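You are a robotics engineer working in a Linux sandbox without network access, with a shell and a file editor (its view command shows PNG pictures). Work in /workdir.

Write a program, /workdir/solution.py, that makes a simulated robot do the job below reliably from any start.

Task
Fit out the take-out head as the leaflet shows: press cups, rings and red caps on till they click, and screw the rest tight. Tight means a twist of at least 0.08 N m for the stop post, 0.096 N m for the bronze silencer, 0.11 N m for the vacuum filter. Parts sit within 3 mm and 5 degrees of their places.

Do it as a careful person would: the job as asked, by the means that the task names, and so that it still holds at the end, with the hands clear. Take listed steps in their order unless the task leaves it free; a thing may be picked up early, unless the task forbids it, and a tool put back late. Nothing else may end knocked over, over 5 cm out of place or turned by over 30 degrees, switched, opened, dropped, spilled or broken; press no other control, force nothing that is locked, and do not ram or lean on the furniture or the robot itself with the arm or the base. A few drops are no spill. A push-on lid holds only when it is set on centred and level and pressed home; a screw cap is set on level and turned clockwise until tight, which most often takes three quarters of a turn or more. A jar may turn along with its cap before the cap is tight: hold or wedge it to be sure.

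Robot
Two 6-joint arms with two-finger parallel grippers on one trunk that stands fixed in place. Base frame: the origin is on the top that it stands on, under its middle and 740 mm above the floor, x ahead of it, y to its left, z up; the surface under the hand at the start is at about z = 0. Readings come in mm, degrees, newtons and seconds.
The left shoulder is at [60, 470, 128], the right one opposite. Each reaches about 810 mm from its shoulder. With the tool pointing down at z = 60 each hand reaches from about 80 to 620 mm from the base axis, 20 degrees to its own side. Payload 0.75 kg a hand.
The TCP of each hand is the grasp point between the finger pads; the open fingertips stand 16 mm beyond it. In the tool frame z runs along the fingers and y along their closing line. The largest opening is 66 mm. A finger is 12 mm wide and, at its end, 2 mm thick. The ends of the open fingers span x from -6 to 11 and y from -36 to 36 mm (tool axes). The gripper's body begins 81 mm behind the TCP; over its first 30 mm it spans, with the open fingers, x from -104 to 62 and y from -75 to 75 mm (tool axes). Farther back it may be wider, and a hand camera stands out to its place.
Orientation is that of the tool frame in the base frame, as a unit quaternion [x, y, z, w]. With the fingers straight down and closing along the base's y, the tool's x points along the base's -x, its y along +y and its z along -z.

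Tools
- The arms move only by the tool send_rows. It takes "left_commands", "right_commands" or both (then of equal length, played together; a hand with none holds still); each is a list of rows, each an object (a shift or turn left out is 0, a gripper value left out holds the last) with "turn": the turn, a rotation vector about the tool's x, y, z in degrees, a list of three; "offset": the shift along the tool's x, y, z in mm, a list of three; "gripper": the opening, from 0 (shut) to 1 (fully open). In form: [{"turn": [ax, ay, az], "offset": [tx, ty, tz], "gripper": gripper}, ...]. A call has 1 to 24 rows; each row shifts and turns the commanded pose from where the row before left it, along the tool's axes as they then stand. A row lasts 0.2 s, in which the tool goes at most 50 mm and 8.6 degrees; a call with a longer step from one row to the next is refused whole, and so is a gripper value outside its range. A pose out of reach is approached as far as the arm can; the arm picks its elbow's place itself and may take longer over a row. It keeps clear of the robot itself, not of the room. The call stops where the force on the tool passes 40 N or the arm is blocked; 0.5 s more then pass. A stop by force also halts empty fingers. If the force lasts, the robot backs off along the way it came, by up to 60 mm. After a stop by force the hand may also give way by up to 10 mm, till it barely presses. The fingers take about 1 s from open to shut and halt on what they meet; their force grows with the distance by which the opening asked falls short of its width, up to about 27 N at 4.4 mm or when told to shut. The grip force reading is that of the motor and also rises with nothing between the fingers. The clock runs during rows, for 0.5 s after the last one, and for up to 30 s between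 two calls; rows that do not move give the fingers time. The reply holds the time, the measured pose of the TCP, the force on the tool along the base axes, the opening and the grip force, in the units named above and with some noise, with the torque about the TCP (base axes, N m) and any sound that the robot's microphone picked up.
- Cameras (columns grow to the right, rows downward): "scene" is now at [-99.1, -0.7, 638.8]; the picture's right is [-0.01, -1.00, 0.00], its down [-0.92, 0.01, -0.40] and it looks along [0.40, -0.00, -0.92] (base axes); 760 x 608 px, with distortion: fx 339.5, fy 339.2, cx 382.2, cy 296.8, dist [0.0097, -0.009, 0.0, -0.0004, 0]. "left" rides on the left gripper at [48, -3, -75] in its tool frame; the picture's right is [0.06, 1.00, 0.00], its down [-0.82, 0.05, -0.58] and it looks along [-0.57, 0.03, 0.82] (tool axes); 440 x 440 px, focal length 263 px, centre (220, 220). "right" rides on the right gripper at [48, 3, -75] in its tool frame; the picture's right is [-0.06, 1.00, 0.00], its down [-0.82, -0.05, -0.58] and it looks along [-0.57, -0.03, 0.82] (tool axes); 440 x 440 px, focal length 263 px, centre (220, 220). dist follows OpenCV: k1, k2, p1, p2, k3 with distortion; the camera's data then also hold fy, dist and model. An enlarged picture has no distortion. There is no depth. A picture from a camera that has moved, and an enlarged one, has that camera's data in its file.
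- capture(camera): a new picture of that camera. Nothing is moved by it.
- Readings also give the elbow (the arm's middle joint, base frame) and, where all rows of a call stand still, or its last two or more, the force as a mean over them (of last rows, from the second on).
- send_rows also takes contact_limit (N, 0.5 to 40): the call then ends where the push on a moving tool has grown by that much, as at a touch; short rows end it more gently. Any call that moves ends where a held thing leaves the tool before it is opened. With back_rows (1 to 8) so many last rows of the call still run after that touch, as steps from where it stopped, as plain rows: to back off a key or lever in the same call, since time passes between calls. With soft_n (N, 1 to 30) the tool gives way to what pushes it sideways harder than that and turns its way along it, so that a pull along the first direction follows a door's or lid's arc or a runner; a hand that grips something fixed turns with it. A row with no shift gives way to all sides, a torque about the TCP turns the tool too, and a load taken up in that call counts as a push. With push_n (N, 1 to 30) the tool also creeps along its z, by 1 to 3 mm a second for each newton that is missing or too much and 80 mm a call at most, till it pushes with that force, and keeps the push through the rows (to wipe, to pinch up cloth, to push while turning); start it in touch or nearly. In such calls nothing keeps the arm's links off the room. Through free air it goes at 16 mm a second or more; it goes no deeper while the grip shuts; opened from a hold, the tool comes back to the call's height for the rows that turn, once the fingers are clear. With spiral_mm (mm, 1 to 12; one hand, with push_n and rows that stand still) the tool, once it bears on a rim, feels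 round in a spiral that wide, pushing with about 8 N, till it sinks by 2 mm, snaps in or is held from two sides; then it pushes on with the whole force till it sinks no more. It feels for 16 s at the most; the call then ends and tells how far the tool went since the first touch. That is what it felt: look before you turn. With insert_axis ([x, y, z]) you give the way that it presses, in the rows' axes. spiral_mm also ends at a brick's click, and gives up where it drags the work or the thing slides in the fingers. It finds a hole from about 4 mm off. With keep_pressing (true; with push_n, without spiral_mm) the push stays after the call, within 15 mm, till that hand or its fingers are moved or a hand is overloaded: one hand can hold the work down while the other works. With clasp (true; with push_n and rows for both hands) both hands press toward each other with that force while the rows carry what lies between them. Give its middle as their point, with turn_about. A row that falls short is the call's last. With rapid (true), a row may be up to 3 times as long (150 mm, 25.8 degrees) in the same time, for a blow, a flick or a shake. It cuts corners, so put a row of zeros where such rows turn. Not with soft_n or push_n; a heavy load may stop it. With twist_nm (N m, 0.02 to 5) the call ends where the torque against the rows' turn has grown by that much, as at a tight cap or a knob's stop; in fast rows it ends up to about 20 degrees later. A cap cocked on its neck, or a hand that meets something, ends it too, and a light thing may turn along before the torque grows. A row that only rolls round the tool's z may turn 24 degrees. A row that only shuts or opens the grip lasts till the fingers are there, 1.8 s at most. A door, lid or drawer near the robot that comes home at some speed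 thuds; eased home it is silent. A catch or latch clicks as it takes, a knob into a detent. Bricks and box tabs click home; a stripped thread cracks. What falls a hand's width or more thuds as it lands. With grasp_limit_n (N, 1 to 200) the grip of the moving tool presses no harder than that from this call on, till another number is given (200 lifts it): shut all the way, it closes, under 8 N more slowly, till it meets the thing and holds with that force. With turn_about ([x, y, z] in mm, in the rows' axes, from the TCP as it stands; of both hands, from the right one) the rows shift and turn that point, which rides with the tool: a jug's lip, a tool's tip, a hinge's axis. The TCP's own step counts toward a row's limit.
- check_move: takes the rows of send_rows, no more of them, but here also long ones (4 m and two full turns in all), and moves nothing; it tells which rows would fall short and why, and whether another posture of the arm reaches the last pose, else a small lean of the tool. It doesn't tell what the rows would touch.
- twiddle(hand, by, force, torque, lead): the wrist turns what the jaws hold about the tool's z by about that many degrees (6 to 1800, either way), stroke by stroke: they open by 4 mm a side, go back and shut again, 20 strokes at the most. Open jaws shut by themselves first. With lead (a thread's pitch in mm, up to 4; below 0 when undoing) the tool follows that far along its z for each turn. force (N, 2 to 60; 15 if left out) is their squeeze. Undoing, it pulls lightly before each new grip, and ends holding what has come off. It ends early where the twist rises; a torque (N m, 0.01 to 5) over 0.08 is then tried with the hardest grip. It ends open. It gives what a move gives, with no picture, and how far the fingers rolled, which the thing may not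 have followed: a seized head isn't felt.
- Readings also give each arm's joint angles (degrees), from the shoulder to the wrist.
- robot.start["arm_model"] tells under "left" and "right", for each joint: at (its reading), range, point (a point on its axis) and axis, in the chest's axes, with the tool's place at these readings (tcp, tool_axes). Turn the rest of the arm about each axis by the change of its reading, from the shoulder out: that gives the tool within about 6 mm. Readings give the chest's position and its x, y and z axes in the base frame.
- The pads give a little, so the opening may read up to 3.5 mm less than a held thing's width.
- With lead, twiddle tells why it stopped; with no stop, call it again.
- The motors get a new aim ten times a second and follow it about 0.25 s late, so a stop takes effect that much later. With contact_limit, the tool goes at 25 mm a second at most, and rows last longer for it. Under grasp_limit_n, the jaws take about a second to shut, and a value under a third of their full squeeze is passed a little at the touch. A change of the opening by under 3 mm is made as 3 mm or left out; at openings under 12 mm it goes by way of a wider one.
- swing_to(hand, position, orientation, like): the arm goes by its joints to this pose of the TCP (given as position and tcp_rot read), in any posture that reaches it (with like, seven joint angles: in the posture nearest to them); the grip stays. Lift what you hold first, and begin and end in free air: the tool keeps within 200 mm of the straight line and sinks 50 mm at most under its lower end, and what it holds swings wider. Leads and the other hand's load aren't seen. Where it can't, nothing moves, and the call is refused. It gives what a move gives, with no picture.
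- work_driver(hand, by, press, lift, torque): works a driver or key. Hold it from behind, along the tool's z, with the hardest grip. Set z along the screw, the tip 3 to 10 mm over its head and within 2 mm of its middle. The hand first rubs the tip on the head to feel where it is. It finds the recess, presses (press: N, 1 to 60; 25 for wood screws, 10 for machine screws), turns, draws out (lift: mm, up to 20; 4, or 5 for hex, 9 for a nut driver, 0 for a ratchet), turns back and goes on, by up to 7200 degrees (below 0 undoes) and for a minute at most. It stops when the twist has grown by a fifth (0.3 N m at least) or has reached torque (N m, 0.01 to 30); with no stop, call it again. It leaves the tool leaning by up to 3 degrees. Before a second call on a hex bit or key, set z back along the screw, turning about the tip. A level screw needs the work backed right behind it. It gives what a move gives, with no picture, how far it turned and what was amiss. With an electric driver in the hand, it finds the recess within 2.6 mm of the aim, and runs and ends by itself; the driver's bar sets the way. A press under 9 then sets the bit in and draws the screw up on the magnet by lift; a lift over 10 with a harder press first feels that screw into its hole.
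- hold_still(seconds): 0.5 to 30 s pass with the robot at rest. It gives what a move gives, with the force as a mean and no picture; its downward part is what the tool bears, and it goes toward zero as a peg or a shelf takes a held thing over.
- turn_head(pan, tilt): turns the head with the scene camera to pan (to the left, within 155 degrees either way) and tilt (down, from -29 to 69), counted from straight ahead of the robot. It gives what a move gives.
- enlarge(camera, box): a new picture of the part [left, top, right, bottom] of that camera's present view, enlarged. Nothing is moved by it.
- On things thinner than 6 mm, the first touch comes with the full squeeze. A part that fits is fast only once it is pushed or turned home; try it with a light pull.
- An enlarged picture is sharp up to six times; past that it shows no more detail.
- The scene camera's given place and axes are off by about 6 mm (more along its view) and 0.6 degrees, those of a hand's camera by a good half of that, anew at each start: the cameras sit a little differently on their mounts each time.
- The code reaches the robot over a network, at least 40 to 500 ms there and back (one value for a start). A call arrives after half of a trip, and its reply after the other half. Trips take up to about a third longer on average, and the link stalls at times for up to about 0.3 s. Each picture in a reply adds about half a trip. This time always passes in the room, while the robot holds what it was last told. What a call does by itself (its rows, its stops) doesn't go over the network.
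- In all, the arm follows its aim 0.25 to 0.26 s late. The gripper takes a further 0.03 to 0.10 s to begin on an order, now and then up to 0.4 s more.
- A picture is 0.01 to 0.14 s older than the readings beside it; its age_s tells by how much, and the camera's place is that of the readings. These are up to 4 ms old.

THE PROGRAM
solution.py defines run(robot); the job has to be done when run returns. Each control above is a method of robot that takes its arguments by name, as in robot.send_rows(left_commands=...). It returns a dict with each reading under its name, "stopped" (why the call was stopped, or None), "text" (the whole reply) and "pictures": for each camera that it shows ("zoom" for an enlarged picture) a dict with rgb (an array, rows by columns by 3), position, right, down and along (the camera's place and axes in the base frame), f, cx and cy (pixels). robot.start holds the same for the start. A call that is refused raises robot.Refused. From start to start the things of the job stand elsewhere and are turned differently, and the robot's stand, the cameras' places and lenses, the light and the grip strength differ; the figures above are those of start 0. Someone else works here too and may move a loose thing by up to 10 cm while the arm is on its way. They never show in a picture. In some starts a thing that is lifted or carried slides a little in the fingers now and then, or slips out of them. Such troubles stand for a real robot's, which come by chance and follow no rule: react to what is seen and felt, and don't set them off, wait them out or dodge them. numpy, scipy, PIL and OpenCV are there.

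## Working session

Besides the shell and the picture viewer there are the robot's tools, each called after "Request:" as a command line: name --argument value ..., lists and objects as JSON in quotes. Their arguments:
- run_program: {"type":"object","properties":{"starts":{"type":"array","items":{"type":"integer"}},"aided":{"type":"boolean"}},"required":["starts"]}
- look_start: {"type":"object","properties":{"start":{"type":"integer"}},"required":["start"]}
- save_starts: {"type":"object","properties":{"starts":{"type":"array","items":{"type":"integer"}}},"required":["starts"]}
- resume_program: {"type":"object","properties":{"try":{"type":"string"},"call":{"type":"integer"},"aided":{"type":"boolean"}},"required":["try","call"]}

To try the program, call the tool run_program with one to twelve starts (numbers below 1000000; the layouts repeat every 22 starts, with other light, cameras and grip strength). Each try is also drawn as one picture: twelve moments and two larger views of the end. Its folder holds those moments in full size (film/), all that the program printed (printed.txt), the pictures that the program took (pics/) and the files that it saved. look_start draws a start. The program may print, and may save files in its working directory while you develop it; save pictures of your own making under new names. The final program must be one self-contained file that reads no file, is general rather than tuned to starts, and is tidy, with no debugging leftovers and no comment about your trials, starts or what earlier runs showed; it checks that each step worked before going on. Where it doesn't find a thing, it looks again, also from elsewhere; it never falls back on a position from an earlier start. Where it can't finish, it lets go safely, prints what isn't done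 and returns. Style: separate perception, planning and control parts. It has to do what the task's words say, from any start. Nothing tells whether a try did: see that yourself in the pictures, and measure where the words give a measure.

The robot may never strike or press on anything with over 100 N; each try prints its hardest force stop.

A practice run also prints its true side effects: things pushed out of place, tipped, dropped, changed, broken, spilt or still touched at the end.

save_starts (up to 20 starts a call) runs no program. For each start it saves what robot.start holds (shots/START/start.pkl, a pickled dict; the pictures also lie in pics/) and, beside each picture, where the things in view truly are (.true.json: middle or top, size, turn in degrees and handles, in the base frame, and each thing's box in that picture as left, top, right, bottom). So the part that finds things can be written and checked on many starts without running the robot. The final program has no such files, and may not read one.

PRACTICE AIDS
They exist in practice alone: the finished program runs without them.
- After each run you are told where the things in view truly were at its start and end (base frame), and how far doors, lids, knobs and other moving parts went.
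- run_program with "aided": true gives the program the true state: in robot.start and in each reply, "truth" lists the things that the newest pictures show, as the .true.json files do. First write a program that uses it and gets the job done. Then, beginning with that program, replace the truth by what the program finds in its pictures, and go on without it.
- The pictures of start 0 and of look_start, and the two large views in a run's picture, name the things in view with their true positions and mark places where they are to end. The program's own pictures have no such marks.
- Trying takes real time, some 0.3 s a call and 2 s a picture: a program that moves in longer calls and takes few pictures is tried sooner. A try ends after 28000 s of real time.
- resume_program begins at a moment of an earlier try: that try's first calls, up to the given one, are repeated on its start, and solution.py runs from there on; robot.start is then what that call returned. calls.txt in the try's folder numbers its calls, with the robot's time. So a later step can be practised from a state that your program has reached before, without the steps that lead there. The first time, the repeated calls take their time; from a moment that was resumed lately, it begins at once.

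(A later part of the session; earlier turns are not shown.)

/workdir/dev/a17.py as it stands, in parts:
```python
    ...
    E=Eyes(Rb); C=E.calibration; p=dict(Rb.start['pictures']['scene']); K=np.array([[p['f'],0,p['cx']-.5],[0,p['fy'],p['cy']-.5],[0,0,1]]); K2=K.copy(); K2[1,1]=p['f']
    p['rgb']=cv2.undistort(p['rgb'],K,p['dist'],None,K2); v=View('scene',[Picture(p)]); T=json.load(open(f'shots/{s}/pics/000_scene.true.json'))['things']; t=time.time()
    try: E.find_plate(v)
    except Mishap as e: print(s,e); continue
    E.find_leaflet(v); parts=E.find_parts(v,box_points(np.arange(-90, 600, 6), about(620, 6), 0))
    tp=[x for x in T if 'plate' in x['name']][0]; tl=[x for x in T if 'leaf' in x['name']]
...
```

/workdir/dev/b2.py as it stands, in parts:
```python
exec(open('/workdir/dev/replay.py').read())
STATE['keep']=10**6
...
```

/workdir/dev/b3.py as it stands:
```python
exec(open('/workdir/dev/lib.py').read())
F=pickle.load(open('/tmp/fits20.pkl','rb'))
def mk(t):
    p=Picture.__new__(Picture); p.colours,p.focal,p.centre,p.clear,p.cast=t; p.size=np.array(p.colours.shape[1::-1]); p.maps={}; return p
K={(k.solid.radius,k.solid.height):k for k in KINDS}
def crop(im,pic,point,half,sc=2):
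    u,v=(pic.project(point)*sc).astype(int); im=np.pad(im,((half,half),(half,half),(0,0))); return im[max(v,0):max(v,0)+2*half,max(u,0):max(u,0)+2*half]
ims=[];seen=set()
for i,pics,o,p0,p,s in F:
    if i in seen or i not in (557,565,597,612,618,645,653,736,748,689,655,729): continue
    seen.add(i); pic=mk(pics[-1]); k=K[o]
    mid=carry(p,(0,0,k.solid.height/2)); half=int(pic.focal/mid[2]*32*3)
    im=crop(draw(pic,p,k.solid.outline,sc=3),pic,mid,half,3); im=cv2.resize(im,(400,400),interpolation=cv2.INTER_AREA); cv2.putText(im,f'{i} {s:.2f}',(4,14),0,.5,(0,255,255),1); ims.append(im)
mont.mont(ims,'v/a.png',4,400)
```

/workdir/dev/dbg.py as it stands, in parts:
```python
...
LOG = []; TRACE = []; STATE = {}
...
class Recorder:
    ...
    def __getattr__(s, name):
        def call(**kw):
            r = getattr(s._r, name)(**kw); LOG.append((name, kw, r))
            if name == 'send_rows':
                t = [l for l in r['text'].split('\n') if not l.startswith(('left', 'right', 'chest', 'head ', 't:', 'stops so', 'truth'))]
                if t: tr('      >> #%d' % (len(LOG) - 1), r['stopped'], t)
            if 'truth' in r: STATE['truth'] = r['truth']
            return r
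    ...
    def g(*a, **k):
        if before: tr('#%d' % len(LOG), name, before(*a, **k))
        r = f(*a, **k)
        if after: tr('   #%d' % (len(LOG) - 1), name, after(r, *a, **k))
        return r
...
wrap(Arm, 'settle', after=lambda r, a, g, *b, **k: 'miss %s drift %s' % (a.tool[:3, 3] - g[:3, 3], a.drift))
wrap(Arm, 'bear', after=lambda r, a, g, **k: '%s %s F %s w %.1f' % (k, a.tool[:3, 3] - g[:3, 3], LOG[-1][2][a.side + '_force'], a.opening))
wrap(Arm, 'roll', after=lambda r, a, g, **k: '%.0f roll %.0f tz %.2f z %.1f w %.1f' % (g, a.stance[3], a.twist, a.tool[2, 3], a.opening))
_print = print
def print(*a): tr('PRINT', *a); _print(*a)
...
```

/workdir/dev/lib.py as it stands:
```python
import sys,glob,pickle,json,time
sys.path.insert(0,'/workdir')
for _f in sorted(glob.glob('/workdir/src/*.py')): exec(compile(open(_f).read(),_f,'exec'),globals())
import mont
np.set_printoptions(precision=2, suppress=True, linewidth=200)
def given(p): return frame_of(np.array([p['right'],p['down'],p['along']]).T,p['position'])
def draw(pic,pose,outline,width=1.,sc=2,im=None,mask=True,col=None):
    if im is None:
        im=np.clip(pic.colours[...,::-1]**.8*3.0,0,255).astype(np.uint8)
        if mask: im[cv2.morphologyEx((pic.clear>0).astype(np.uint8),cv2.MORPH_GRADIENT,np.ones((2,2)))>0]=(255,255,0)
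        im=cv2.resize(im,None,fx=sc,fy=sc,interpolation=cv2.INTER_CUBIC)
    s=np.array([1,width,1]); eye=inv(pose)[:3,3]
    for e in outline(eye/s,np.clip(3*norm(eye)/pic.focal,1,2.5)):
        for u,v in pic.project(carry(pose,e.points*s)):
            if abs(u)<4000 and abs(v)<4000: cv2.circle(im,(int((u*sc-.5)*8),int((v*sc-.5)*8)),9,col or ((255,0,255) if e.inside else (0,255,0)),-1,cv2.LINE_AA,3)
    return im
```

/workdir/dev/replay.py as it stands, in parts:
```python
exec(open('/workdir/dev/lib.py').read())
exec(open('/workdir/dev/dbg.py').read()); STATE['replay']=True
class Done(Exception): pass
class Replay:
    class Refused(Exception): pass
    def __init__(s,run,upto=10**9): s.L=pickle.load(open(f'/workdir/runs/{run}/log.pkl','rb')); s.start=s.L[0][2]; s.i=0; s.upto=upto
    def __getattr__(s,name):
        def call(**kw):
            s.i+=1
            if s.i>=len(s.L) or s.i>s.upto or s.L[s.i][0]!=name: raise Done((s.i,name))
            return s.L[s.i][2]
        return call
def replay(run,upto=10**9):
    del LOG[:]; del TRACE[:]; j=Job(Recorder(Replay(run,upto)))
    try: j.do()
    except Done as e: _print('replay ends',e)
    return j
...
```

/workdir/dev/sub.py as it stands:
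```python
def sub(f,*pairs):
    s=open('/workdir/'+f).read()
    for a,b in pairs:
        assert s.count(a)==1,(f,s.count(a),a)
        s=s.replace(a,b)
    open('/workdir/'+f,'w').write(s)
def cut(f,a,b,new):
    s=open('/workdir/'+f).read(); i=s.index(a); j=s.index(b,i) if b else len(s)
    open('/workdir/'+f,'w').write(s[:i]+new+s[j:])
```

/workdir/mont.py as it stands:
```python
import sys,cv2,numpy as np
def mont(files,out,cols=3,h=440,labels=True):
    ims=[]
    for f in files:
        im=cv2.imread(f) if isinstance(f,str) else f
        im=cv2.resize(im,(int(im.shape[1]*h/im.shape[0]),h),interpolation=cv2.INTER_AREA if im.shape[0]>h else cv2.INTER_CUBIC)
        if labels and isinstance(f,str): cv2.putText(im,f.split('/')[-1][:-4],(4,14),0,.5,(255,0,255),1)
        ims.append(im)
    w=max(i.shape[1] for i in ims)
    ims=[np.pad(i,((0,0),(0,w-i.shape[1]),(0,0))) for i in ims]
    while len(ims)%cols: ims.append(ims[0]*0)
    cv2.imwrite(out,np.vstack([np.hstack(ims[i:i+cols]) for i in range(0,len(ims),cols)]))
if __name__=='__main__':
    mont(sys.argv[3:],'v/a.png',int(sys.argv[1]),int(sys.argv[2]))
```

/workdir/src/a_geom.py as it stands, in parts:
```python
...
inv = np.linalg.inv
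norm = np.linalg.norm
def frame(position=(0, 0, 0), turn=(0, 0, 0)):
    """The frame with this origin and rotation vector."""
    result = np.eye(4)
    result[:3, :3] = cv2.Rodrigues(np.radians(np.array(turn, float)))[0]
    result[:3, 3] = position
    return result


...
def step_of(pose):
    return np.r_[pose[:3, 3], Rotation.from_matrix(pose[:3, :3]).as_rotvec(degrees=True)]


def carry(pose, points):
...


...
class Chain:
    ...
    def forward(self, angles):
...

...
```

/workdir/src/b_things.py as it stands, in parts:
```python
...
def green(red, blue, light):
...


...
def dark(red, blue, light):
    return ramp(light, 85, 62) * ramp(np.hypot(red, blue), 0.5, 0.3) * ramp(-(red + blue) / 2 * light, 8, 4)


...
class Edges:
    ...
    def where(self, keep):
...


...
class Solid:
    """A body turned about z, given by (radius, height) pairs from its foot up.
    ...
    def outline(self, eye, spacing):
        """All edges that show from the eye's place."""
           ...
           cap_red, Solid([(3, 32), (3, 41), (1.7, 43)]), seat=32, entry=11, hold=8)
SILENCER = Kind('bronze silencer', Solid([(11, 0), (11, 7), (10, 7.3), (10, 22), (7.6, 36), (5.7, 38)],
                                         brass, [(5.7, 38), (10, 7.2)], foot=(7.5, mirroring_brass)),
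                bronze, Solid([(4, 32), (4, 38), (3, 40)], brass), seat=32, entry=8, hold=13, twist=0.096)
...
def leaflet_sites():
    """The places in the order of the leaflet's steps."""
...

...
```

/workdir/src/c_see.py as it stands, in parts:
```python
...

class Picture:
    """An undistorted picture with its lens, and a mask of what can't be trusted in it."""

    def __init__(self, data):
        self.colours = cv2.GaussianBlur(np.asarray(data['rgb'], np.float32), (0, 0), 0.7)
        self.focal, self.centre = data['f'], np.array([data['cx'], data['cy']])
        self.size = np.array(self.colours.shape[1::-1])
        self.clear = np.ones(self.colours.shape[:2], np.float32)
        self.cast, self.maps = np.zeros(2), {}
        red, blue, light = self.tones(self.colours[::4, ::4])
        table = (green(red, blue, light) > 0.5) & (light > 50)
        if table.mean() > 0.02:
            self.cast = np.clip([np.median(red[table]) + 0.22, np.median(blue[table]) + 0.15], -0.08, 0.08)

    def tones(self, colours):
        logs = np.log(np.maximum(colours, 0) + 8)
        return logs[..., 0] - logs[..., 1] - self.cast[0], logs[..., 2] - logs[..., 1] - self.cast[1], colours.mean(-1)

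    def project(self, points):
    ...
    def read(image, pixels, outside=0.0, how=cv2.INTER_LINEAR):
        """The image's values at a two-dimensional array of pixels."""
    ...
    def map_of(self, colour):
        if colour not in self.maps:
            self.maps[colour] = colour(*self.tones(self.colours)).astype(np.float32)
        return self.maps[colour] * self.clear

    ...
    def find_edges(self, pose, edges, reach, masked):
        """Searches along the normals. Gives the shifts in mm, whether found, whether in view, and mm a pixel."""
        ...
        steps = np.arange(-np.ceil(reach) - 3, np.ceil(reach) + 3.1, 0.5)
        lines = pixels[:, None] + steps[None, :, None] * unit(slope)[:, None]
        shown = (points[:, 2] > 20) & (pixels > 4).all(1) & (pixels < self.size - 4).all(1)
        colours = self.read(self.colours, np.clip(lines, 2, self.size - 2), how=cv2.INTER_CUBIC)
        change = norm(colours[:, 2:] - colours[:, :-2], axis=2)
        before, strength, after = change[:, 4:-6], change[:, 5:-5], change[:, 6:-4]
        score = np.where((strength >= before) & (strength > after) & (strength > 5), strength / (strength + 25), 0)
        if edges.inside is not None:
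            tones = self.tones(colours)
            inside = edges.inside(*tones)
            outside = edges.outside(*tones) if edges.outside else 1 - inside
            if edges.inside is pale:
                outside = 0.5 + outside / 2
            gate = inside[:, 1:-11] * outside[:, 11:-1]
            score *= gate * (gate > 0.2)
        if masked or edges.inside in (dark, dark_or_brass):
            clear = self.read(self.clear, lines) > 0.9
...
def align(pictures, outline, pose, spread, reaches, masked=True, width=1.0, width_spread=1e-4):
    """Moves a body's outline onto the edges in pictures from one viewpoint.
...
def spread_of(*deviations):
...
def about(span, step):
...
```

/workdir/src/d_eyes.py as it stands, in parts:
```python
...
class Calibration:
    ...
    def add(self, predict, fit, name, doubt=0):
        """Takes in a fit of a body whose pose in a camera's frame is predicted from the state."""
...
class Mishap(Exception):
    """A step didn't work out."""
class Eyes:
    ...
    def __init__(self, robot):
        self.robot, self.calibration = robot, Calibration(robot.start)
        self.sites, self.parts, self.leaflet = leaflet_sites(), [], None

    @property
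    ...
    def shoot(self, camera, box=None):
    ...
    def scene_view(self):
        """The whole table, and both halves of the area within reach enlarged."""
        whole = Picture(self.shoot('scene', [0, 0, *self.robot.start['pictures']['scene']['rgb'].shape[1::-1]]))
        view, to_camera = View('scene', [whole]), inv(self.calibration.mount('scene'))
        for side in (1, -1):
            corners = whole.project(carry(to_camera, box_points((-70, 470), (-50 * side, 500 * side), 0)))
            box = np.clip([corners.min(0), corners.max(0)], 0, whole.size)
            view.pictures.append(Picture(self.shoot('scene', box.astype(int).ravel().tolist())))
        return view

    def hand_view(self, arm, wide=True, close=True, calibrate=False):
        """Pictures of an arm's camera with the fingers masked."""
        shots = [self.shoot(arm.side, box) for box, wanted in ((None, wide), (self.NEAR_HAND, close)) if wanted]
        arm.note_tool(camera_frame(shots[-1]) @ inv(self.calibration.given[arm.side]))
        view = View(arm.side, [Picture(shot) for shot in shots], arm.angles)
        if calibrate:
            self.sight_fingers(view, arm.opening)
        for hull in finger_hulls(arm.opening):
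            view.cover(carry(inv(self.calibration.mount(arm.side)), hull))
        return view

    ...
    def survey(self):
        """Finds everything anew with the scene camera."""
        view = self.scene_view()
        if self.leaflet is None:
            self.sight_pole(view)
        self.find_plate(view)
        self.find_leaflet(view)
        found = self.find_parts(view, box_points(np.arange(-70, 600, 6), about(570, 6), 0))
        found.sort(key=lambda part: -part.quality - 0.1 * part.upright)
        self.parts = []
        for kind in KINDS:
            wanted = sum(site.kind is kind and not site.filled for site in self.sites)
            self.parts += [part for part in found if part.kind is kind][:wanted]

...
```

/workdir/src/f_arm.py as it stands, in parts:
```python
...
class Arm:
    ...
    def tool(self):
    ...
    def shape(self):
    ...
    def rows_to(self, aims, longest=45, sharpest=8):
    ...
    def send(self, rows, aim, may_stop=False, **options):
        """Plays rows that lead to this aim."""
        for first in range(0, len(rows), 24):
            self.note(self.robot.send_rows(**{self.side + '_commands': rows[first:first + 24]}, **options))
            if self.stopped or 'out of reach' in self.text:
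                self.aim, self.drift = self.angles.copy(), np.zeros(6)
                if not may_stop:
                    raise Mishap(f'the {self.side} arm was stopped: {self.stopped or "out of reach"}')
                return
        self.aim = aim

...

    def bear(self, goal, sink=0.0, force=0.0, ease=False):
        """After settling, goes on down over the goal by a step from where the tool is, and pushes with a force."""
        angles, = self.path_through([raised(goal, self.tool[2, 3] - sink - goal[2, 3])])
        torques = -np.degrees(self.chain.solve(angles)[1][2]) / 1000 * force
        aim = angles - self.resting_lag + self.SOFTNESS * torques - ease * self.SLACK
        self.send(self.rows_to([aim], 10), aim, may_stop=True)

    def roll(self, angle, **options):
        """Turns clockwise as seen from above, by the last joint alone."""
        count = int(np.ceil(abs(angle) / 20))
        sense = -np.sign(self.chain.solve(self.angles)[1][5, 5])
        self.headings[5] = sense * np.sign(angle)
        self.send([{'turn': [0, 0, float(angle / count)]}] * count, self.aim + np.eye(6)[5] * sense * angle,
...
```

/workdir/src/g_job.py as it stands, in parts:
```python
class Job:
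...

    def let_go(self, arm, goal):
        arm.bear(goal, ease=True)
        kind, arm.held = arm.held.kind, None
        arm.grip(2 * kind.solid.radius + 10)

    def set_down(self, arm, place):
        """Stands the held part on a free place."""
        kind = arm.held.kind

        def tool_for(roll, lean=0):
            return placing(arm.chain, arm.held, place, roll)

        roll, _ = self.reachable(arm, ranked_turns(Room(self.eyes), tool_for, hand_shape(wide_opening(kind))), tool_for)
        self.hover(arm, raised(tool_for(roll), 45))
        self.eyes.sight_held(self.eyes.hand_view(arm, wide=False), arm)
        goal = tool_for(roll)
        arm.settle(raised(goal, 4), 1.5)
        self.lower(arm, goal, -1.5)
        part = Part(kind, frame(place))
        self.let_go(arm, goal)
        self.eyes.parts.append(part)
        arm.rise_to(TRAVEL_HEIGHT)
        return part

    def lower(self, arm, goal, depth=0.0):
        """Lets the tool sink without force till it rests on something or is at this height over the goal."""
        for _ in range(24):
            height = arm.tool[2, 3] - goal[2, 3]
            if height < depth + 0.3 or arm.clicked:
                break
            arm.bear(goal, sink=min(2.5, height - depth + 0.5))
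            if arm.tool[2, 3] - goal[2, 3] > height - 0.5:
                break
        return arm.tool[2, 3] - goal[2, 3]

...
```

```bash
cd /workdir && cat > dev/b5.py <<'E'
exec(open('/workdir/dev/lib.py').read())
for s in range(24):
    st=pickle.load(open(f'shots/{s}/start.pkl','rb')); o=[]
    for c,p in st['pictures'].items():
        pic=Picture(p); r,b,l=pic.tones(pic.colours[::2,::2]); t=(green(r,b,l)>.5)
        o.append('%s %.2f %s'%(c[0],t.mean(),np.percentile(l[t],[2,10,50,90]).round() if t.any() else ''))
    print(s,*o)
E
python3 dev/b5.py; sed -i 's/ramp(-(red + blue) \/ 2 \* light, 8, 4)/ramp(-(red + blue) \/ 2 * light, 13, 8)/' src/b_things.py; grep -n "13, 8" src/b_things.py; python3 dev/a17.py | cut -c1-220
```

```text
0 s 0.27 [ 58. 105. 135. 148.] r 0.44 [ 45.  96. 142. 154.] l 0.45 [ 50. 123. 154. 163.]
1 s 0.26 [ 51.  77. 104. 120.] r 0.32 [ 59.  79. 115. 130.] l 0.51 [ 62.  85. 118. 126.]
2 s 0.32 [ 66.  92. 115. 129.] r 0.52 [ 51.  98. 123. 131.] l 0.44 [ 70. 100. 134. 144.]
3 s 0.27 [ 47.  77. 108. 120.] r 0.42 [ 48.  98. 129. 135.] l 0.51 [ 38.  89. 137. 147.]
4 s 0.24 [ 61.  94. 126. 143.] r 0.28 [ 46.  63. 111. 120.] l 0.27 [ 62.  77. 100. 111.]
5 s 0.32 [ 58.  87. 112. 122.] r 0.27 [40. 56. 89. 95.] l 0.38 [ 62.  83.  98. 109.]
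6 s 0.29 [ 58.  84. 111. 122.] r 0.24 [ 72.  92. 107. 114.] l 0.39 [ 72.  85. 112. 125.]
7 s 0.33 [ 53.  77. 101. 114.] r 0.44 [ 58.  76. 100. 108.] l 0.49 [ 46.  78.  99. 109.]
8 s 0.25 [ 56.  80. 101. 117.] r 0.44 [ 66. 102. 121. 129.] l 0.49 [ 73.  93. 112. 123.]
9 s 0.25 [ 63. 104. 130. 149.] r 0.48 [ 61. 107. 124. 130.] l 0.44 [ 65.  95. 123. 132.]
10 s 0.28 [ 64. 115. 140. 155.] r 0.29 [ 57.  87. 121. 132.] l 0.48 [ 53. 113. 153. 167.]
11 s 0.29 [ 67. 100. 128. 142.] r 0.34 [ 49.  67. 105. 113.] l 0.50 [ 45.  97. 125. 136.]
12 s 0.32 [ 63.  98. 126. 140.] r 0.30 [ 55.  87. 115. 128.] l 0.48 [ 76. 107. 139. 150.]
13 s 0.31 [ 58.  83. 104. 115.] r 0.33 [ 38.  59.  95. 102.] l 0.42 [ 45.  74. 104. 111.]
14 s 0.31 [ 63.  95. 122. 140.] r 0.50 [ 98. 125. 140. 150.] l 0.47 [ 88. 110. 127. 136.]
15 s 0.26 [ 67.  95. 116. 125.] r 0.44 [ 51. 117. 146. 152.] l 0.44 [ 73. 105. 137. 148.]
16 s 0.27 [ 64.  91. 116. 124.] r 0.51 [ 33.  98. 130. 137.] l 0.40 [ 69. 107. 141. 149.]
17 s 0.29 [ 76. 114. 139. 155.] r 0.49 [ 38. 116. 139. 148.] l 0.42 [ 55. 116. 150. 162.]
18 s 0.32 [43. 65. 84. 97.] r 0.48 [ 65.  90. 102. 107.] l 0.41 [ 61.  80. 100. 109.]
19 s 0.24 [ 49.  79. 105. 117.] r 0.46 [ 41. 108. 139. 145.] l 0.41 [ 59.  88. 123. 138.]
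20 s 0.23 [ 66.  99. 124. 139.] r 0.22 [38. 53. 85. 95.] l 0.37 [ 57.  85. 108. 116.]
21 s 0.31 [ 58.  87. 110. 122.] r 0.32 [ 43.  63. 108. 116.] l 0.39 [ 60.  74.  95. 102.]
22 s 0.26 [ 53.  92. 144. 154.] r 0.46 [ 35.  86. 138. 145.] l 0.50 [ 45.  98. 152. 162.]
23 s 0.25 [ 73. 107. 138. 151.] r 0.33 [ 53.  76. 117. 131.] l 0.44 [ 68. 104. 133. 145.]
23:    return ramp(light, 85, 62) * ramp(np.hypot(red, blue), 0.5, 0.3) * ramp(-(red + blue) / 2 * light, 13, 8)
0 plate [ 0.26 -1.19 -0.58] sup 0.98 leaf [ 4. -2.  0.] n 14 miss [] extra [] 1.9s
1 plate [ 4.76  1.93 -0.24] sup 0.99 leaf [ 7. -3. -1.] n 14 miss [] extra [] 1.8s
2 plate [ 9.47  1.1  -0.46] sup 1.00 leaf [482.  40.  -6.] n 15 miss ['insulating tape'] extra [('centring ring', array([-107., -557.,   20.]), np.False_, np.float64(0.83))] 1.8s
3 plate [-2.74  7.4   0.55] sup 0.88 leaf [ 441. -107.   -4.] n 14 miss ['insulating tape'] extra [] 1.8s
4 plate [-7.22  2.61  0.74] sup 0.98 leaf [-5.  7. -0.] n 14 miss [] extra [] 1.8s
5 plate [-1.32  1.59 -0.12] sup 0.99 leaf [-1.  3.  1.] n 14 miss [] extra [] 1.8s
6 plate [-3.21 -5.94 -0.45] sup 1.00 leaf [  2. -12.   0.] n 13 miss ['centring ring'] extra [] 2.0s
7 plate [-1.39 -1.68  0.36] sup 0.99 leaf [449. -57. -16.] n 15 miss ['insulating tape'] extra [('centring ring', array([-100., -573.,   20.]), np.False_, np.float64(0.96))] 1.9s
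8 plate [-2.74  8.9   0.58] sup 0.99 leaf [393.   3.   2.] n 14 miss ['insulating tape'] extra [] 1.9s
9 plate [-2.77 -6.59  0.43] sup 0.93 leaf [452. -74.  22.] n 14 miss ['insulating tape'] extra [] 2.0s
10 plate [ 1.37  6.49 -1.61] sup 0.94 leaf [-0. -2.  0.] n 14 miss [] extra [] 2.0s
11 plate [-2.32 -6.17  0.06] sup 0.98 leaf [  5. -11.   0.] n 14 miss [] extra [] 1.9s
12 plate [-0.15  7.75  0.54] sup 0.95 leaf [ 8. 14. -0.] n 14 miss [] extra [] 2.0s
13 plate [ 1.13  1.87 -0.25] sup 0.95 leaf [ 4. -1. -1.] n 16 miss [] extra [('centring ring', array([-72., 609.,  19.]), np.False_, np.float64(0.91)), ('centring ring', array([124., -30.,  50.]), np.False_, np.float64(0
14 plate [-0.42  0.13  1.1 ] sup 0.98 leaf [460.  50.  18.] n 14 miss ['insulating tape'] extra [] 1.9s
15 plate [ 1.41  4.05 -0.52] sup 0.96 leaf [459.  -7.  20.] n 15 miss ['insulating tape'] extra [('centring ring', array([-109., -558.,   20.]), np.False_, np.float64(0.96))] 1.8s
16 plate [ 1.43  1.59 -0.89] sup 0.99 leaf [441.  23.   2.] n 14 miss ['insulating tape'] extra [] 1.8s
17 plate [-11.69   3.5    0.2 ] sup 0.98 leaf [460. -20. -18.] n 14 miss ['insulating tape'] extra [] 1.7s
18 plate [ -8.14 -10.54  -0.84] sup 0.98 leaf [437. 103. -16.] n 14 miss ['insulating tape'] extra [] 1.9s
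19 plate [-1.9   4.38  0.56] sup 0.78 leaf [462. 173.  14.] n 14 miss ['insulating tape'] extra [] 1.7s
20 plate [ 0.94 -2.27  0.07] sup 0.95 leaf [7. 4. 1.] n 14 miss [] extra [] 1.8s
21 plate [ 3.48 -0.75  0.32] sup 0.98 leaf [5. 3. 1.] n 14 miss [] extra [] 1.7s
22 plate [-4.31  3.37 -0.69] sup 0.94 leaf [-2.  9.  0.] n 14 miss [] extra [] 1.9s
23 plate [ 10.07 -10.99  -0.22] sup 0.99 leaf [ 12. -14.  -1.] n 14 miss [] extra [] 1.9s
```

```bash
cd /workdir && python3 - <<'E'
import json
T=json.load(open('shots/0/pics/000_scene.true.json'))['things']
for t in T: print({k:v for k,v in t.items() if k in('name','size')})
E
cat > dev/b6.py <<'E'
exec(open('/workdir/dev/b3.py').read().split('ims=[]')[0])
from scipy.optimize import least_squares
V=[];seen=set()
for i,pics,o,p0,p,s in F:
    if i in seen or i not in (557,565,597): continue
    seen.add(i); pic=mk(pics[-1]); pic.clear[:]=1; V.append((i,pic,p0,p))
def solid(q):
    r0,h0,r1,hk,rk,r2,hs,r3=q
    return Solid([(r0,0),(r0,h0),(r1,h0+.3),(rk,hk),(r2,hs),(r3,38)],brass,[(r3,38),(r1,h0+.2),(r2,hs)],foot=(h0+.5,mirroring_brass))
q=np.array([11.3,7,10.3,22,10.3,7.8,36,5.9])
poses={i:(p0@frame((0,0,.3)) if i==597 else p) for i,_,p0,p in V}
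for it in range(6):
    S=solid(q); obs=[]
    for i,pic,p0,p in V:
        sp=spread_of(.5,.5,.05,.3,.3,.01) if i==597 else spread_of(3,3,4,1,3,.01) if i==565 else spread_of(3,3,4,.3,.3,.01)
        f=align([pic],S.outline,(p0@frame((0,0,.3)) if i==597 else poses[i]),sp,(2,1.2,.8),masked=False); poses[i]=f.pose
        print(i,'%.2f'%f.support,step_of(inv(p0)@f.pose),end=' ')
        for e in S.outline(inv(f.pose)[:3,3],1.):
            if not len(e.points): continue
            sh,fd,_,gr=pic.find_edges(f.pose,e,.8,False)
            r=norm(e.points[:,:2],axis=1); out=e.points*(1,1,0)/r[:,None]
            for k in np.where(fd)[0]: obs.append((r[k],e.points[k,2],e.normals[k]@out[k],e.normals[k,2],sh[k],i))
    obs=np.array(obs)
    def dprof(dq):
        A=solid(q).profile;B=solid(q+dq).profile
        zz=obs[:,1]; dr=np.interp(zz,A[:,1],B[:,0]-A[:,0]); dz=np.interp(zz,A[:,1],B[:,1]-A[:,1]); return dr*obs[:,2]+dz*obs[:,3]
    r=least_squares(lambda dq: np.r_[(dprof(dq)-obs[:,4])/.15,dq/.5*3],np.zeros(8),loss='cauchy'); q=q+r.x; print(q)
ims=[]
def crop(im,pic,point,half,sc=2):
    u,v=(pic.project(point)*sc).astype(int); im=np.pad(im,((half,half),(half,half),(0,0))); return im[max(v,0):max(v,0)+2*half,max(u,0):max(u,0)+2*half]
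for i,pic,p0,p in V:
    p=poses[i]; mid=carry(p,(0,0,19)); half=int(pic.focal/mid[2]*22*4)
    ims.append(cv2.resize(crop(draw(pic,p,solid(q).outline,sc=4),pic,mid,half,4),(520,520),interpolation=cv2.INTER_AREA))
mont.mont(ims,'v/a.png',3,520)
E
python3 dev/b6.py
```

```text
{'name': 'take-out head plate', 'size': [280.0, 112.0, 50.0]}
{'name': 'suction cup', 'size': [22.0, 22.0, 25.0]}
{'name': 'centring ring', 'size': [39.0, 39.0, 36.0]}
{'name': 'suction cup', 'size': [22.0, 22.0, 25.0]}
{'name': 'centring ring', 'size': [39.0, 39.0, 36.0]}
{'name': 'suction cup', 'size': [22.0, 22.0, 25.0]}
{'name': 'centring ring', 'size': [39.0, 39.0, 36.0]}
{'name': 'suction cup', 'size': [22.0, 22.0, 25.0]}
{'name': 'centring ring', 'size': [39.0, 39.0, 36.0]}
{'name': 'blanking cap', 'size': [15.0, 15.0, 20.0]}
{'name': 'stop post', 'size': [19.0, 19.0, 42.0]}
{'name': 'blanking cap', 'size': [15.0, 15.0, 20.0]}
{'name': 'stop post', 'size': [19.0, 19.0, 42.0]}
{'name': 'bronze silencer', 'size': [22.0, 22.0, 38.0]}
{'name': 'vacuum filter', 'size': [30.0, 30.0, 40.0]}
{'name': 'leaflet', 'size': [420.0, 193.0, 265.0]}
557 0.97 [-0.31  0.03 -0.    0.91 -0.43  0.  ] 565 0.60 [ 1.59 -0.66 -1.08 -0.36 -1.96 -0.01] 597 0.82 [ 0.49  0.08  0.3   0.25 -0.3  -0.  ] [11.15  7.4  10.55 21.86 10.4   7.91 35.77  5.95]
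557 0.99 [-0.26  0.09 -0.1   0.86 -0.46 -0.  ] 565 0.66 [ 1.6  -0.7  -1.56 -0.37 -1.25 -0.01] 597 0.81 [ 0.36 -0.05  0.3   0.11 -0.16 -0.  ] [11.11  7.39 10.52 21.78 10.43  7.94 35.73  6.  ]
557 0.99 [-0.27  0.09 -0.21  0.72 -0.41 -0.  ] 565 0.68 [ 1.61 -0.7  -1.76 -0.36 -1.01 -0.01] 597 0.83 [ 0.33 -0.09  0.3   0.06 -0.14 -0.  ] [11.08  7.4  10.51 21.72 10.45  7.97 35.72  6.01]
557 0.99 [-0.28  0.09 -0.3   0.61 -0.35 -0.  ] 565 0.68 [ 1.6  -0.7  -1.83 -0.35 -0.89 -0.01] 597 0.83 [ 0.31 -0.11  0.3   0.03 -0.11 -0.  ] [11.07  7.43 10.51 21.67 10.46  7.98 35.7   6.02]
557 1.00 [-0.27  0.08 -0.38  0.5  -0.32 -0.  ] 565 0.67 [ 1.6  -0.71 -1.89 -0.35 -0.81 -0.01] 597 0.82 [ 0.3  -0.12  0.3   0.02 -0.09 -0.  ] [11.06  7.47 10.51 21.64 10.47  7.99 35.7   6.03]
557 1.00 [-0.27  0.08 -0.44  0.42 -0.3  -0.  ] 565 0.68 [ 1.59 -0.71 -1.95 -0.36 -0.74 -0.01] 597 0.85 [ 0.29 -0.12  0.3   0.03 -0.07 -0.  ] [11.05  7.49 10.5  21.62 10.48  8.   35.7   6.04]
```

View /workdir/v/a.png

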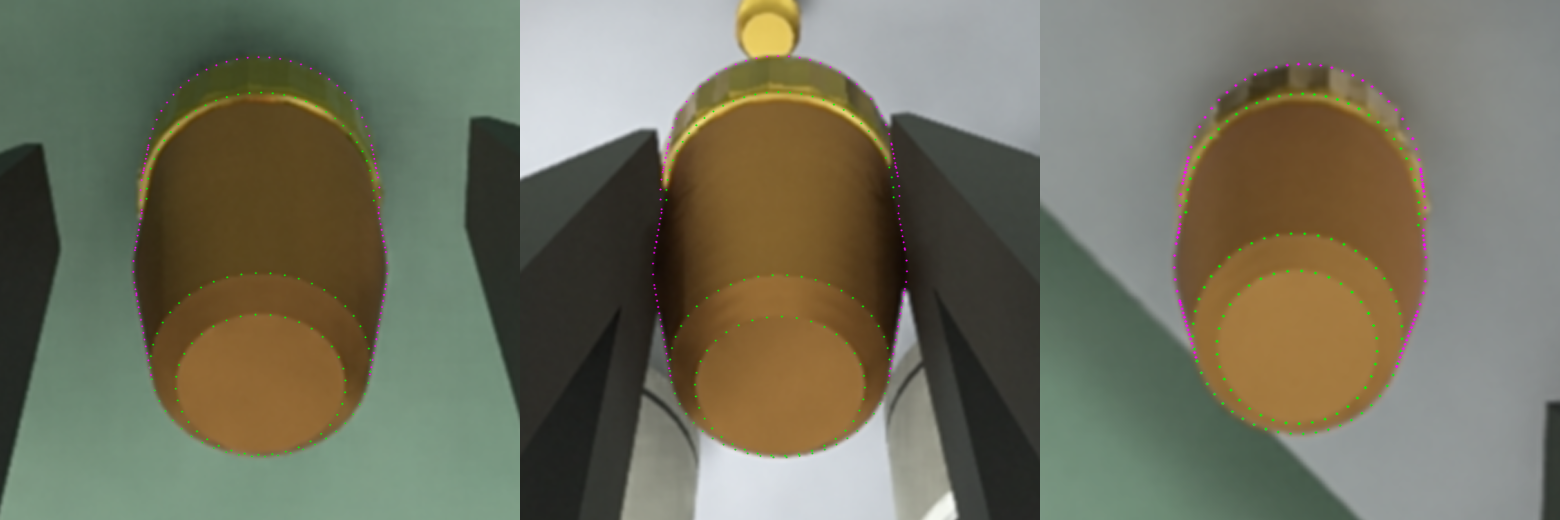

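```bash
cd /workdir && for d in runs/0{08,09,10,11,12,13,14,15,16,17,18,19,20}_*; do echo $d $(stat -c '%y' $d/solution.py | cut -c12-19) $(stat -c '%y' $d/printed.txt | cut -c12-19) $(ls -tr $d/pics | head -1 | xargs -I{} stat -c '%y' $d/pics/{} | cut -c12-19) $(tail -1 $d/calls.txt) $(ls $d/pics | grep -c png); done
```

```text
runs/008_start2 22:11:29 22:12:57 00:00:00 139 126.7 s send_rows 20
runs/009_start2 22:19:43 22:20:52 00:00:00 98 116.9 s enlarge 25
runs/010_start2 22:23:03 22:24:44 00:00:00 136 238.3 s send_rows 3
runs/011_start2 22:25:46 22:27:49 00:00:00 137 167.7 s send_rows 17
runs/012_start0 22:30:51 22:32:14 00:00:00 104 172.6 s send_rows 3
runs/012_start1 22:30:51 22:32:12 00:00:00 104 173.1 s send_rows 3
runs/012_start2 22:30:52 22:32:15 00:00:00 104 171.7 s send_rows 3
runs/013_start2 22:35:54 22:36:19 00:00:00 31 29.9 s enlarge 12
runs/014_start2 22:37:43 22:40:21 00:00:00 156 213.4 s enlarge 47
runs/015_start2 22:41:49 22:45:58 00:00:00 228 352.7 s send_rows 33
runs/016_start2 22:47:15 22:49:43 00:00:00 148 201.5 s send_rows 47
runs/017_start0 22:59:15 22:59:49 00:00:00 101 39.0 s capture 12
runs/018_start16 23:12:45 23:13:39 00:00:00 50 81.5 s enlarge 25
runs/018_start20 23:12:45 23:13:39 00:00:00 50 81.4 s enlarge 25
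runs/018_start8 23:12:45 23:13:38 00:00:00 50 86.2 s enlarge 25
runs/019_start2 23:16:55 23:19:47 00:00:00 110 145.7 s capture 33
runs/020_start2 23:22:11 23:47:19 00:00:00 791 1199.2 s enlarge 154
```

```bash
cd /workdir && ls runs/020_start2/pics | sed -n '1,16p;300,304p'; python3 - <<'E'
import pickle,cv2,numpy as np
L=pickle.load(open('/workdir/runs/020_start2/log.pkl','rb'))
idx=[(i,list(r['pictures'])) for i,(n,k,r) in enumerate(L) if r.get('pictures')]
print(idx[:8],idx[-3:])
print(L[idx[1][0]][2]['pictures']['zoom'].keys())
E
head -5 runs/020_start2/calls.txt; cat runs/020_start2/pics/$(ls runs/020_start2/pics | sed -n 9p) | head -c 600
```

```text
000_left.json
000_left.png
000_right.json
000_right.png
000_scene.json
000_scene.png
003_zoom.json
003_zoom.png
004_zoom.json
004_zoom.png
005_zoom.json
005_zoom.png
010_left.json
010_left.png
011_zoom.json
011_zoom.png
836_zoom.png
841_left.json
841_left.png
846_zoom.json
846_zoom.png
[(0, ['scene', 'right', 'left']), (3, ['zoom']), (4, ['zoom']), (5, ['zoom']), (9, ['left']), (10, ['zoom']), (14, ['left']), (15, ['zoom'])] [(789, ['zoom']), (790, ['zoom']), (791, ['zoom'])]
dict_keys(['position', 'right', 'down', 'along', 'f', 'cx', 'cy', 'age_s', 'rgb'])
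1 2.2 s send_rows
2 4.1 s send_rows
3 4.3 s enlarge
4 4.5 s enlarge
5 4.7 s enlarge
{"position": [-101.9, 0.9, 636.8], "right": [0.0152, -0.9999, 0.0], "down": [-0.9319, -0.0142, -0.3624], "along": [0.3623, 0.0055, -0.932], "f": 857.2, "cx": 691.6, "cy": 328.7, "age_s": 0.023}
```

```bash
cd /workdir && cat > dev/p.py <<'E'
exec(open('/workdir/dev/sub.py').read())
sub('dev/dbg.py',
("r = getattr(s._r, name)(**kw); LOG.append((name, kw, r))","r = getattr(s._r, name)(**kw); LOG.append((name, kw, dict(r, pictures={c: dict(p, rgb=None) for c, p in (r.get('pictures') or {}).items()})))"),
("if not l.startswith(('left', 'right', 'chest', 'head ', 't:', 'stops so', 'truth'))]","if not l.startswith(('left_', 'right_', 'left joints', 'right joints', 'chest', 'head ', 't:', 'stops so', 'truth'))]"),
("r['stopped'], t)","[x[:150] for x in t])"),
("(k, a.tool[:3, 3] - g[:3, 3],","({n: round(float(v), 1) for n, v in k.items()}, a.tool[:3, 3] - g[:3, 3],"))
sub('dev/replay.py',
("s.i=0; s.upto=upto","""s.i=0; s.upto=upto
    def load(s,i):
        if not hasattr(s.__class__,'x') and 'files' not in s.__dict__:
            fs=sorted(glob.glob(f'/workdir/runs/{s.run}/pics/*.png'),key=lambda f:int(f.split('/')[-1].split('_')[0]))[3:]
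            s.files=dict(zip([k for k,e in enumerate(s.L) if k and e[2].get('pictures')],fs))
        r=s.L[i][2]
        return dict(r,pictures={c:dict(p,rgb=cv2.imread(s.files[i])[...,::-1].copy()) for c,p in (r.get('pictures') or {}).items()})"""),
("s.L=pickle.load","s.run=run; s.L=pickle.load"),
("return s.L[s.i][2]","return s.load(s.i)"))
sub('src/b_things.py',
('''Solid([(11, 0), (11, 7), (10, 7.3), (10, 22), (7.6, 36), (5.7, 38)],
                                         brass, [(5.7, 38), (10, 7.2)], foot=(7.5, mirroring_brass)),''',
'''Solid([(11, 0), (11, 7.5), (10.5, 7.8), (10.5, 21.7), (8, 35.8), (6, 38)],
                                         brass, [(6, 38), (8, 35.8), (10.5, 7.7)], foot=(8, mirroring_brass)),'''))
sub('src/c_see.py',
('''class Picture:
    """An undistorted picture with its lens, and a mask of what can't be trusted in it."""

    def __init__(self, data):
        self.colours = cv2.GaussianBlur(np.asarray(data['rgb'], np.float32), (0, 0), 0.7)
''','''def tones_of(colours):
    logs = np.log(np.maximum(colours, 0) + 8)
    return logs[..., 0] - logs[..., 1], logs[..., 2] - logs[..., 1], colours.mean(-1)


def white_balance(rgb):
    """The gains for red, green and blue that give the table's top its usual tone in a camera's pictures."""
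    colours = cv2.GaussianBlur(np.asarray(rgb, np.float32), (0, 0), 1.5)
    red, blue, light = tones_of(colours)
    table = (green(red, blue, light) > 0.5) & (light > 50)
    if table.mean() < 0.02:
        return np.ones(3, np.float32)
    cast = np.clip([np.median(red[table]) + 0.22, 0, np.median(blue[table]) + 0.15], -0.1, 0.1)
    return (np.clip(130 / np.percentile(light[table], 75), 0.75, 1.5) * np.exp(-1.07 * cast)).astype(np.float32)


class Picture:
    """An undistorted picture with its lens, and a mask of what can't be trusted in it."""

    def __init__(self, data, gains):
        self.colours = cv2.GaussianBlur(np.asarray(data['rgb'], np.float32), (0, 0), 0.7) * gains
'''),
('''        self.cast, self.maps = np.zeros(2), {}
        red, blue, light = self.tones(self.colours[::4, ::4])
        table = (green(red, blue, light) > 0.5) & (light > 50)
        if table.mean() > 0.02:
            self.cast = np.clip([np.median(red[table]) + 0.22, np.median(blue[table]) + 0.15], -0.08, 0.08)

    def tones(self, colours):
        logs = np.log(np.maximum(colours, 0) + 8)
        return logs[..., 0] - logs[..., 1] - self.cast[0], logs[..., 2] - logs[..., 1] - self.cast[1], colours.mean(-1)
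''','''        self.maps = {}
'''),
('colour(*self.tones(self.colours))','colour(*tones_of(self.colours))'),
('tones = self.tones(colours)','tones = tones_of(colours)'))
sub('src/d_eyes.py',
('''        self.sites, self.parts, self.leaflet = leaflet_sites(), [], None
''','''        self.gains = {camera: white_balance(data['rgb']) for camera, data in robot.start['pictures'].items()}
        self.sites, self.parts, self.leaflet = leaflet_sites(), [], None
'''),
('''        whole = Picture(self.shoot('scene', [0, 0, *self.robot.start['pictures']['scene']['rgb'].shape[1::-1]]))
''','''        size, gains = self.robot.start['pictures']['scene']['rgb'].shape[1::-1], self.gains['scene']
        whole = Picture(self.shoot('scene', [0, 0, *size]), gains)
'''),
("box.astype(int).ravel().tolist())))","box.astype(int).ravel().tolist()), gains))"),
("[Picture(shot) for shot in shots]","[Picture(shot, self.gains[arm.side]) for shot in shots]"))
sub('src/f_arm.py',
('''    def bear(self, goal, sink=0.0, force=0.0, ease=False):''','''    def bear(self, goal, sink=0.0, force=0.0):'''),
('''self.SOFTNESS * torques - ease * self.SLACK
        self.send(self.rows_to([aim], 10), aim, may_stop=True)
''','''self.SOFTNESS * torques
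        self.send(self.rows_to([aim], 10), aim, may_stop=True)

    def ease(self):
        """Takes the push off and leaves the tool where it is."""
        aim = self.angles - self.resting_lag - self.SLACK
        self.send(self.rows_to([aim], 10), aim, may_stop=True)
'''),
('''                if not may_stop:
                    raise Mishap(f'the {self.side} arm was stopped: {self.stopped or "out of reach"}')
''','''                shortfall = norm(self.chain.forward(aim)[:3, 3] - self.chain.forward(self.angles)[:3, 3])
                if not may_stop and (self.stopped or shortfall > 20):
                    raise Mishap(f'the {self.side} arm was stopped: {self.stopped or "out of reach"}')
'''))
sub('src/g_job.py',
('''    def let_go(self, arm, goal):
        arm.bear(goal, ease=True)''','''    def let_go(self, arm):
        arm.ease()'''),
('''        self.let_go(arm, goal)
        self.eyes''','''        self.let_go(arm)
        self.eyes'''),
('''        self.let_go(arm, goal)
        return clicked''','''        self.let_go(arm)
        return clicked'''),
('''                arm.bear(goal, ease=True)''','''                arm.ease()'''),
('''            self.let_go(arm, goal)
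            return False''','''            self.let_go(arm)
            return False'''),
("sink=min(2.5, height - depth + 0.5))","sink=min(2.5 if height < 15 else 5, height - depth + 0.5))"))
sub('dev/a17.py',("[Picture(p)]","[Picture(p,E.gains['scene'])]"),("np.arange(-90, 600, 6), about(620, 6)","np.arange(-70, 600, 6), about(570, 6)"))
E
python3 dev/p.py; python3 dev/a17.py | grep -v "miss \[\] extra \[\]\|miss \['insulating tape'\] extra \[\]" | cut -c1-250; python3 - <<'E'
exec(open('/workdir/dev/replay.py').read())
j=replay('020_start2',330); _print('\n'.join(l[:150] for l in TRACE if 'sight_' in l)[-3000:])
E
```

```text
6 plate [-3.23 -5.72 -0.47] sup 1.00 leaf [  2. -12.   0.] n 13 miss ['centring ring'] extra [] 1.7s
13 plate [ 1.21  1.76 -0.24] sup 0.95 leaf [ 4. -1. -1.] n 15 miss [] extra [('centring ring', array([124., -30.,  50.]), np.False_, np.float64(0.88))] 1.8s
21 plate [ 3.62 -0.23  0.3 ] sup 0.98 leaf [5. 3. 1.] n 15 miss [] extra [('centring ring', array([140.,  67.,  53.]), np.False_, np.float64(0.87))] 1.7s
the right arm does not get to its goal; looking again
replay ends (331, 'send_rows')
459 w 1.00 step [-0.06 -0.04  0.07 -0.01 -0.07  0.07] plate [166.73   8.04  11.93] [ 1.34  0.57  0.14 -2.14
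   #180 sight_fitted gap 0.5299605770582048 sup 1.00 len 81 w 1.00 step [ 0.01  0.2   0.53 -0.09 -0.09  0.  ]
   #186 sight_around cup q0.98 [202.1 422.8  13.7] moved [-0.26  1.71  1.12] n=11
   #190 sight_again cup q0.98 [202.2 422.   12.9] sup 1.00 len 97 w 1.00 step [-0.   -0.83 -0.87  0.11  0.14  0.  ]
   #199 sight_held foot [ 0.16  0.22 21.12] pivot -2.0 sup 0.79 len 79 w 0.70 step [-0.13  0.22 -0.7   0.16  2.03 -0.  ]
   #199 sight_plate left True sup 0.98 len 418 w 1.00 step [ 0.18 -0.35 -0.01  0.08  0.02 -0.1 ] plate [167.05   7.46  11.82] [ 1.34  0.57  0.15 -2.15
   #207 sight_held foot [ 0.19  0.16 20.54] pivot -0.2 sup 0.92 len 89 w 1.00 step [-0.04 -0.06  0.58  0.01 -1.79 -0.  ]
   #210 sight_held foot [ 0.2   0.15 20.52] pivot -0.2 sup 0.95 len 92 w 1.00 step [-0.01 -0.01  0.03  0.   -0.02  0.  ]
   #222 sight_plate left True sup 0.96 len 524 w 1.00 step [ 0.45  0.44  0.29 -0.02  0.01  0.03] plate [167.4    8.07  11.85] [ 1.34  0.58  0.17 -2.15
   #222 sight_fitted gap 0.5514490899293776 sup 1.00 len 84 w 1.00 step [-0.02  0.23  0.55 -0.15 -0.02 -0.  ]
   #229 sight_around ring q1.00 [ 244.3 -195.    18.8] moved [-2.32  0.55  0.85] n=10
   #233 sight_again ring q1.00 [ 244.3 -194.9   18.6] sup 0.99 len 135 w 1.00 step [ 0.05  0.17 -0.15  0.21 -0.26 -0.  ]
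   #240 sight_held foot [-0.53 -0.58 32.34] pivot 1.1 sup 0.96 len 130 w 1.00 step [ 1.29 -0.58 -0.32  0.28 -1.06 -0.  ]
   #240 sight_plate right True sup 0.99 len 196 w 1.00 step [-0.76 -0.56  0.19 -0.14  0.24  0.  ] plate [167.19   8.08  11.89] [-1.05  0.1   0.22  1.5
   #246 sight_held foot [-0.63 -0.6  32.47] pivot 1.1 sup 0.93 len 127 w 1.00 step [ 0.09 -0.02 -0.13 -0.08 -0.06  0.  ]
   #267 sight_plate right True sup 0.98 len 477 w 1.00 step [ 0.02 -0.52  0.53 -0.02  0.11  0.04] plate [167.5    7.74  11.94] [-1.04  0.13  0.25  1.4
   #267 sight_fitted gap 0.24687227342101892 sup 1.00 len 135 w 1.00 step [ 0.01 -0.09  0.25 -0.02 -0.19 -0.  ]
   #273 sight_around ring q1.00 [ 120.9 -229.2   18.4] moved [-2.02  0.96  0.36] n=9
   #277 sight_again ring q1.00 [ 120.7 -229.2   18.3] sup 1.00 len 137 w 1.00 step [-0.14  0.1  -0.1   0.32 -0.13  0.  ]
   #286 sight_held foot [ 0.   -0.45 32.94] pivot 1.2 sup 0.99 len 136 w 1.00 step [ 1.18 -0.45 -0.25  0.21 -1.25  0.  ]
   #286 sight_plate right True sup 0.98 len 340 w 1.00 step [-0.23  0.09 -0.35  0.05  0.16  0.01] plate [167.62   7.74  11.94] [-1.02  0.09  0.26  1.4
   #290 sight_held foot [-0.06 -0.48 33.01] pivot 1.3 sup 0.99 len 136 w 1.00 step [ 0.06 -0.03 -0.08 -0.07 -0.01 -0.  ]
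   #314 sight_plate right True sup 0.99 len 587 w 1.00 step [ 0.01  0.06  0.02 -0.05 -0.03 -0.01] plate [167.5    7.99  11.93] [-1.02  0.1   0.25  1.4
   #314 sight_fitted gap 0.09746433149126688 sup 0.99 len 135 w 1.00 step [ 0.06 -0.04  0.1   0.04 -0.15 -0.  ]
   #320 sight_around ring q1.00 [  44.8 -337.4   19. ] moved [-1.69  1.56  0.82] n=8
```

```bash
cd /workdir && grep -A12 "^#315 fit" runs/020_start2/trace.txt | cut -c1-200; python3 - <<'E'
import pickle
L=pickle.load(open('/workdir/runs/020_start2/log.pkl','rb'))
for i in range(316,329):
    n,k,r=L[i]
    if n=='send_rows': print(i,r['right_position'],r['right_joint angles'],r['right_force'],len(k['right_commands']) if 'right_commands' in k else '')
    else: print(i,n,r['text'][:200])
E
```

```text
#315 fit =========== centring ring (-28, 34) t=449
#315 pick right ring q1.00 [  46.6 -339.    18.2]
   #316 reachable (0.0, 0.0) clr 9.6 rank 0
   #317 plan_route n 12 clr 47 to [133.  96. 135.   0.   0.   0.]
   #319 settle miss [-0.77 -0.14 -0.41] drift [ 0.33 -0.13  0.53 -1.14 -0.59  1.04]
   #320 sight_around ring q1.00 [  44.8 -337.4   19.1] moved [-1.73  1.57  0.88] n=8
PRINT the right arm was stopped: out of reach; looking again
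   #330 plan_route n 14 clr 52 to [230.   0. 230.   0.   0.   0.]
   #334 sight_plate scene True sup 0.99 len 655 w 1.00 step [ 0.25  0.12  0.12  0.03  0.38 -0.01] plate [168.32   7.33  11.99] 
   #334 survey plate [168.32   7.33  11.99] leaflet [368.  40.  -4.]
      ring q1.00 [  46.3 -338.8   18.2]
      ring q1.00 [ 240.1 -271.2   18.1]
      cap q1.00 [229.5 186.1   9.9]
316 check_move every row is in reach
317 [146.8, -23.4, 139.8] [79.7, 18.3, 0.0, 82.2, -1.6, 76.8, 3.8] [0.5, -1.0, -6.0] 5
318 [46.7, -332.2, 136.3] [98.1, -43.5, 0.0, 143.3, -1.8, 78.5, 6.0] [0.1, 7.5, 2.8] 13
319 [47.2, -331.6, 93.9] [97.3, -40.6, 0.0, 150.3, -1.5, 68.5, 4.9] [-1.5, -2.0, 6.3] 9
320 capture taken
321 [45.9, -326.3, 35.2] [97.4, -30.7, 0.0, 158.0, -1.7, 50.7, 4.8] [-1.7, 2.1, 8.3] 8
322 [44.4, -331.6, 52.3] [98.0, -34.6, 0.0, 156.1, -1.2, 57.2, 4.5] [1.2, 1.2, -8.6] 6
323 [44.2, -327.6, 36.8] [97.6, -31.5, 0.0, 158.1, -1.2, 51.1, 4.8] [-1.7, 5.7, 12.4] 8
324 [45.9, -332.7, 51.7] [97.7, -34.7, 0.0, 156.3, -1.6, 57.2, 4.1] [-2.3, 1.7, -8.2] 6
325 [44.0, -327.5, 36.0] [97.8, -31.2, 0.0, 158.0, -1.3, 51.0, 5.2] [-0.6, 5.8, 10.5] 8
326 [46.7, -333.3, 50.6] [97.6, -34.5, 0.0, 156.4, -1.7, 57.1, 3.7] [-0.7, 1.5, -8.1] 6
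327 [45.0, -331.3, 43.7] [97.6, -33.0, 0.0, 157.2, -1.2, 54.4, 4.2] [-0.4, 2.6, 13.2] 8
328 [45.0, -331.4, 43.5] [97.6, -33.0, 0.0, 157.3, -1.2, 54.3, 4.2] [-1.0, 1.8, 12.4] 
```

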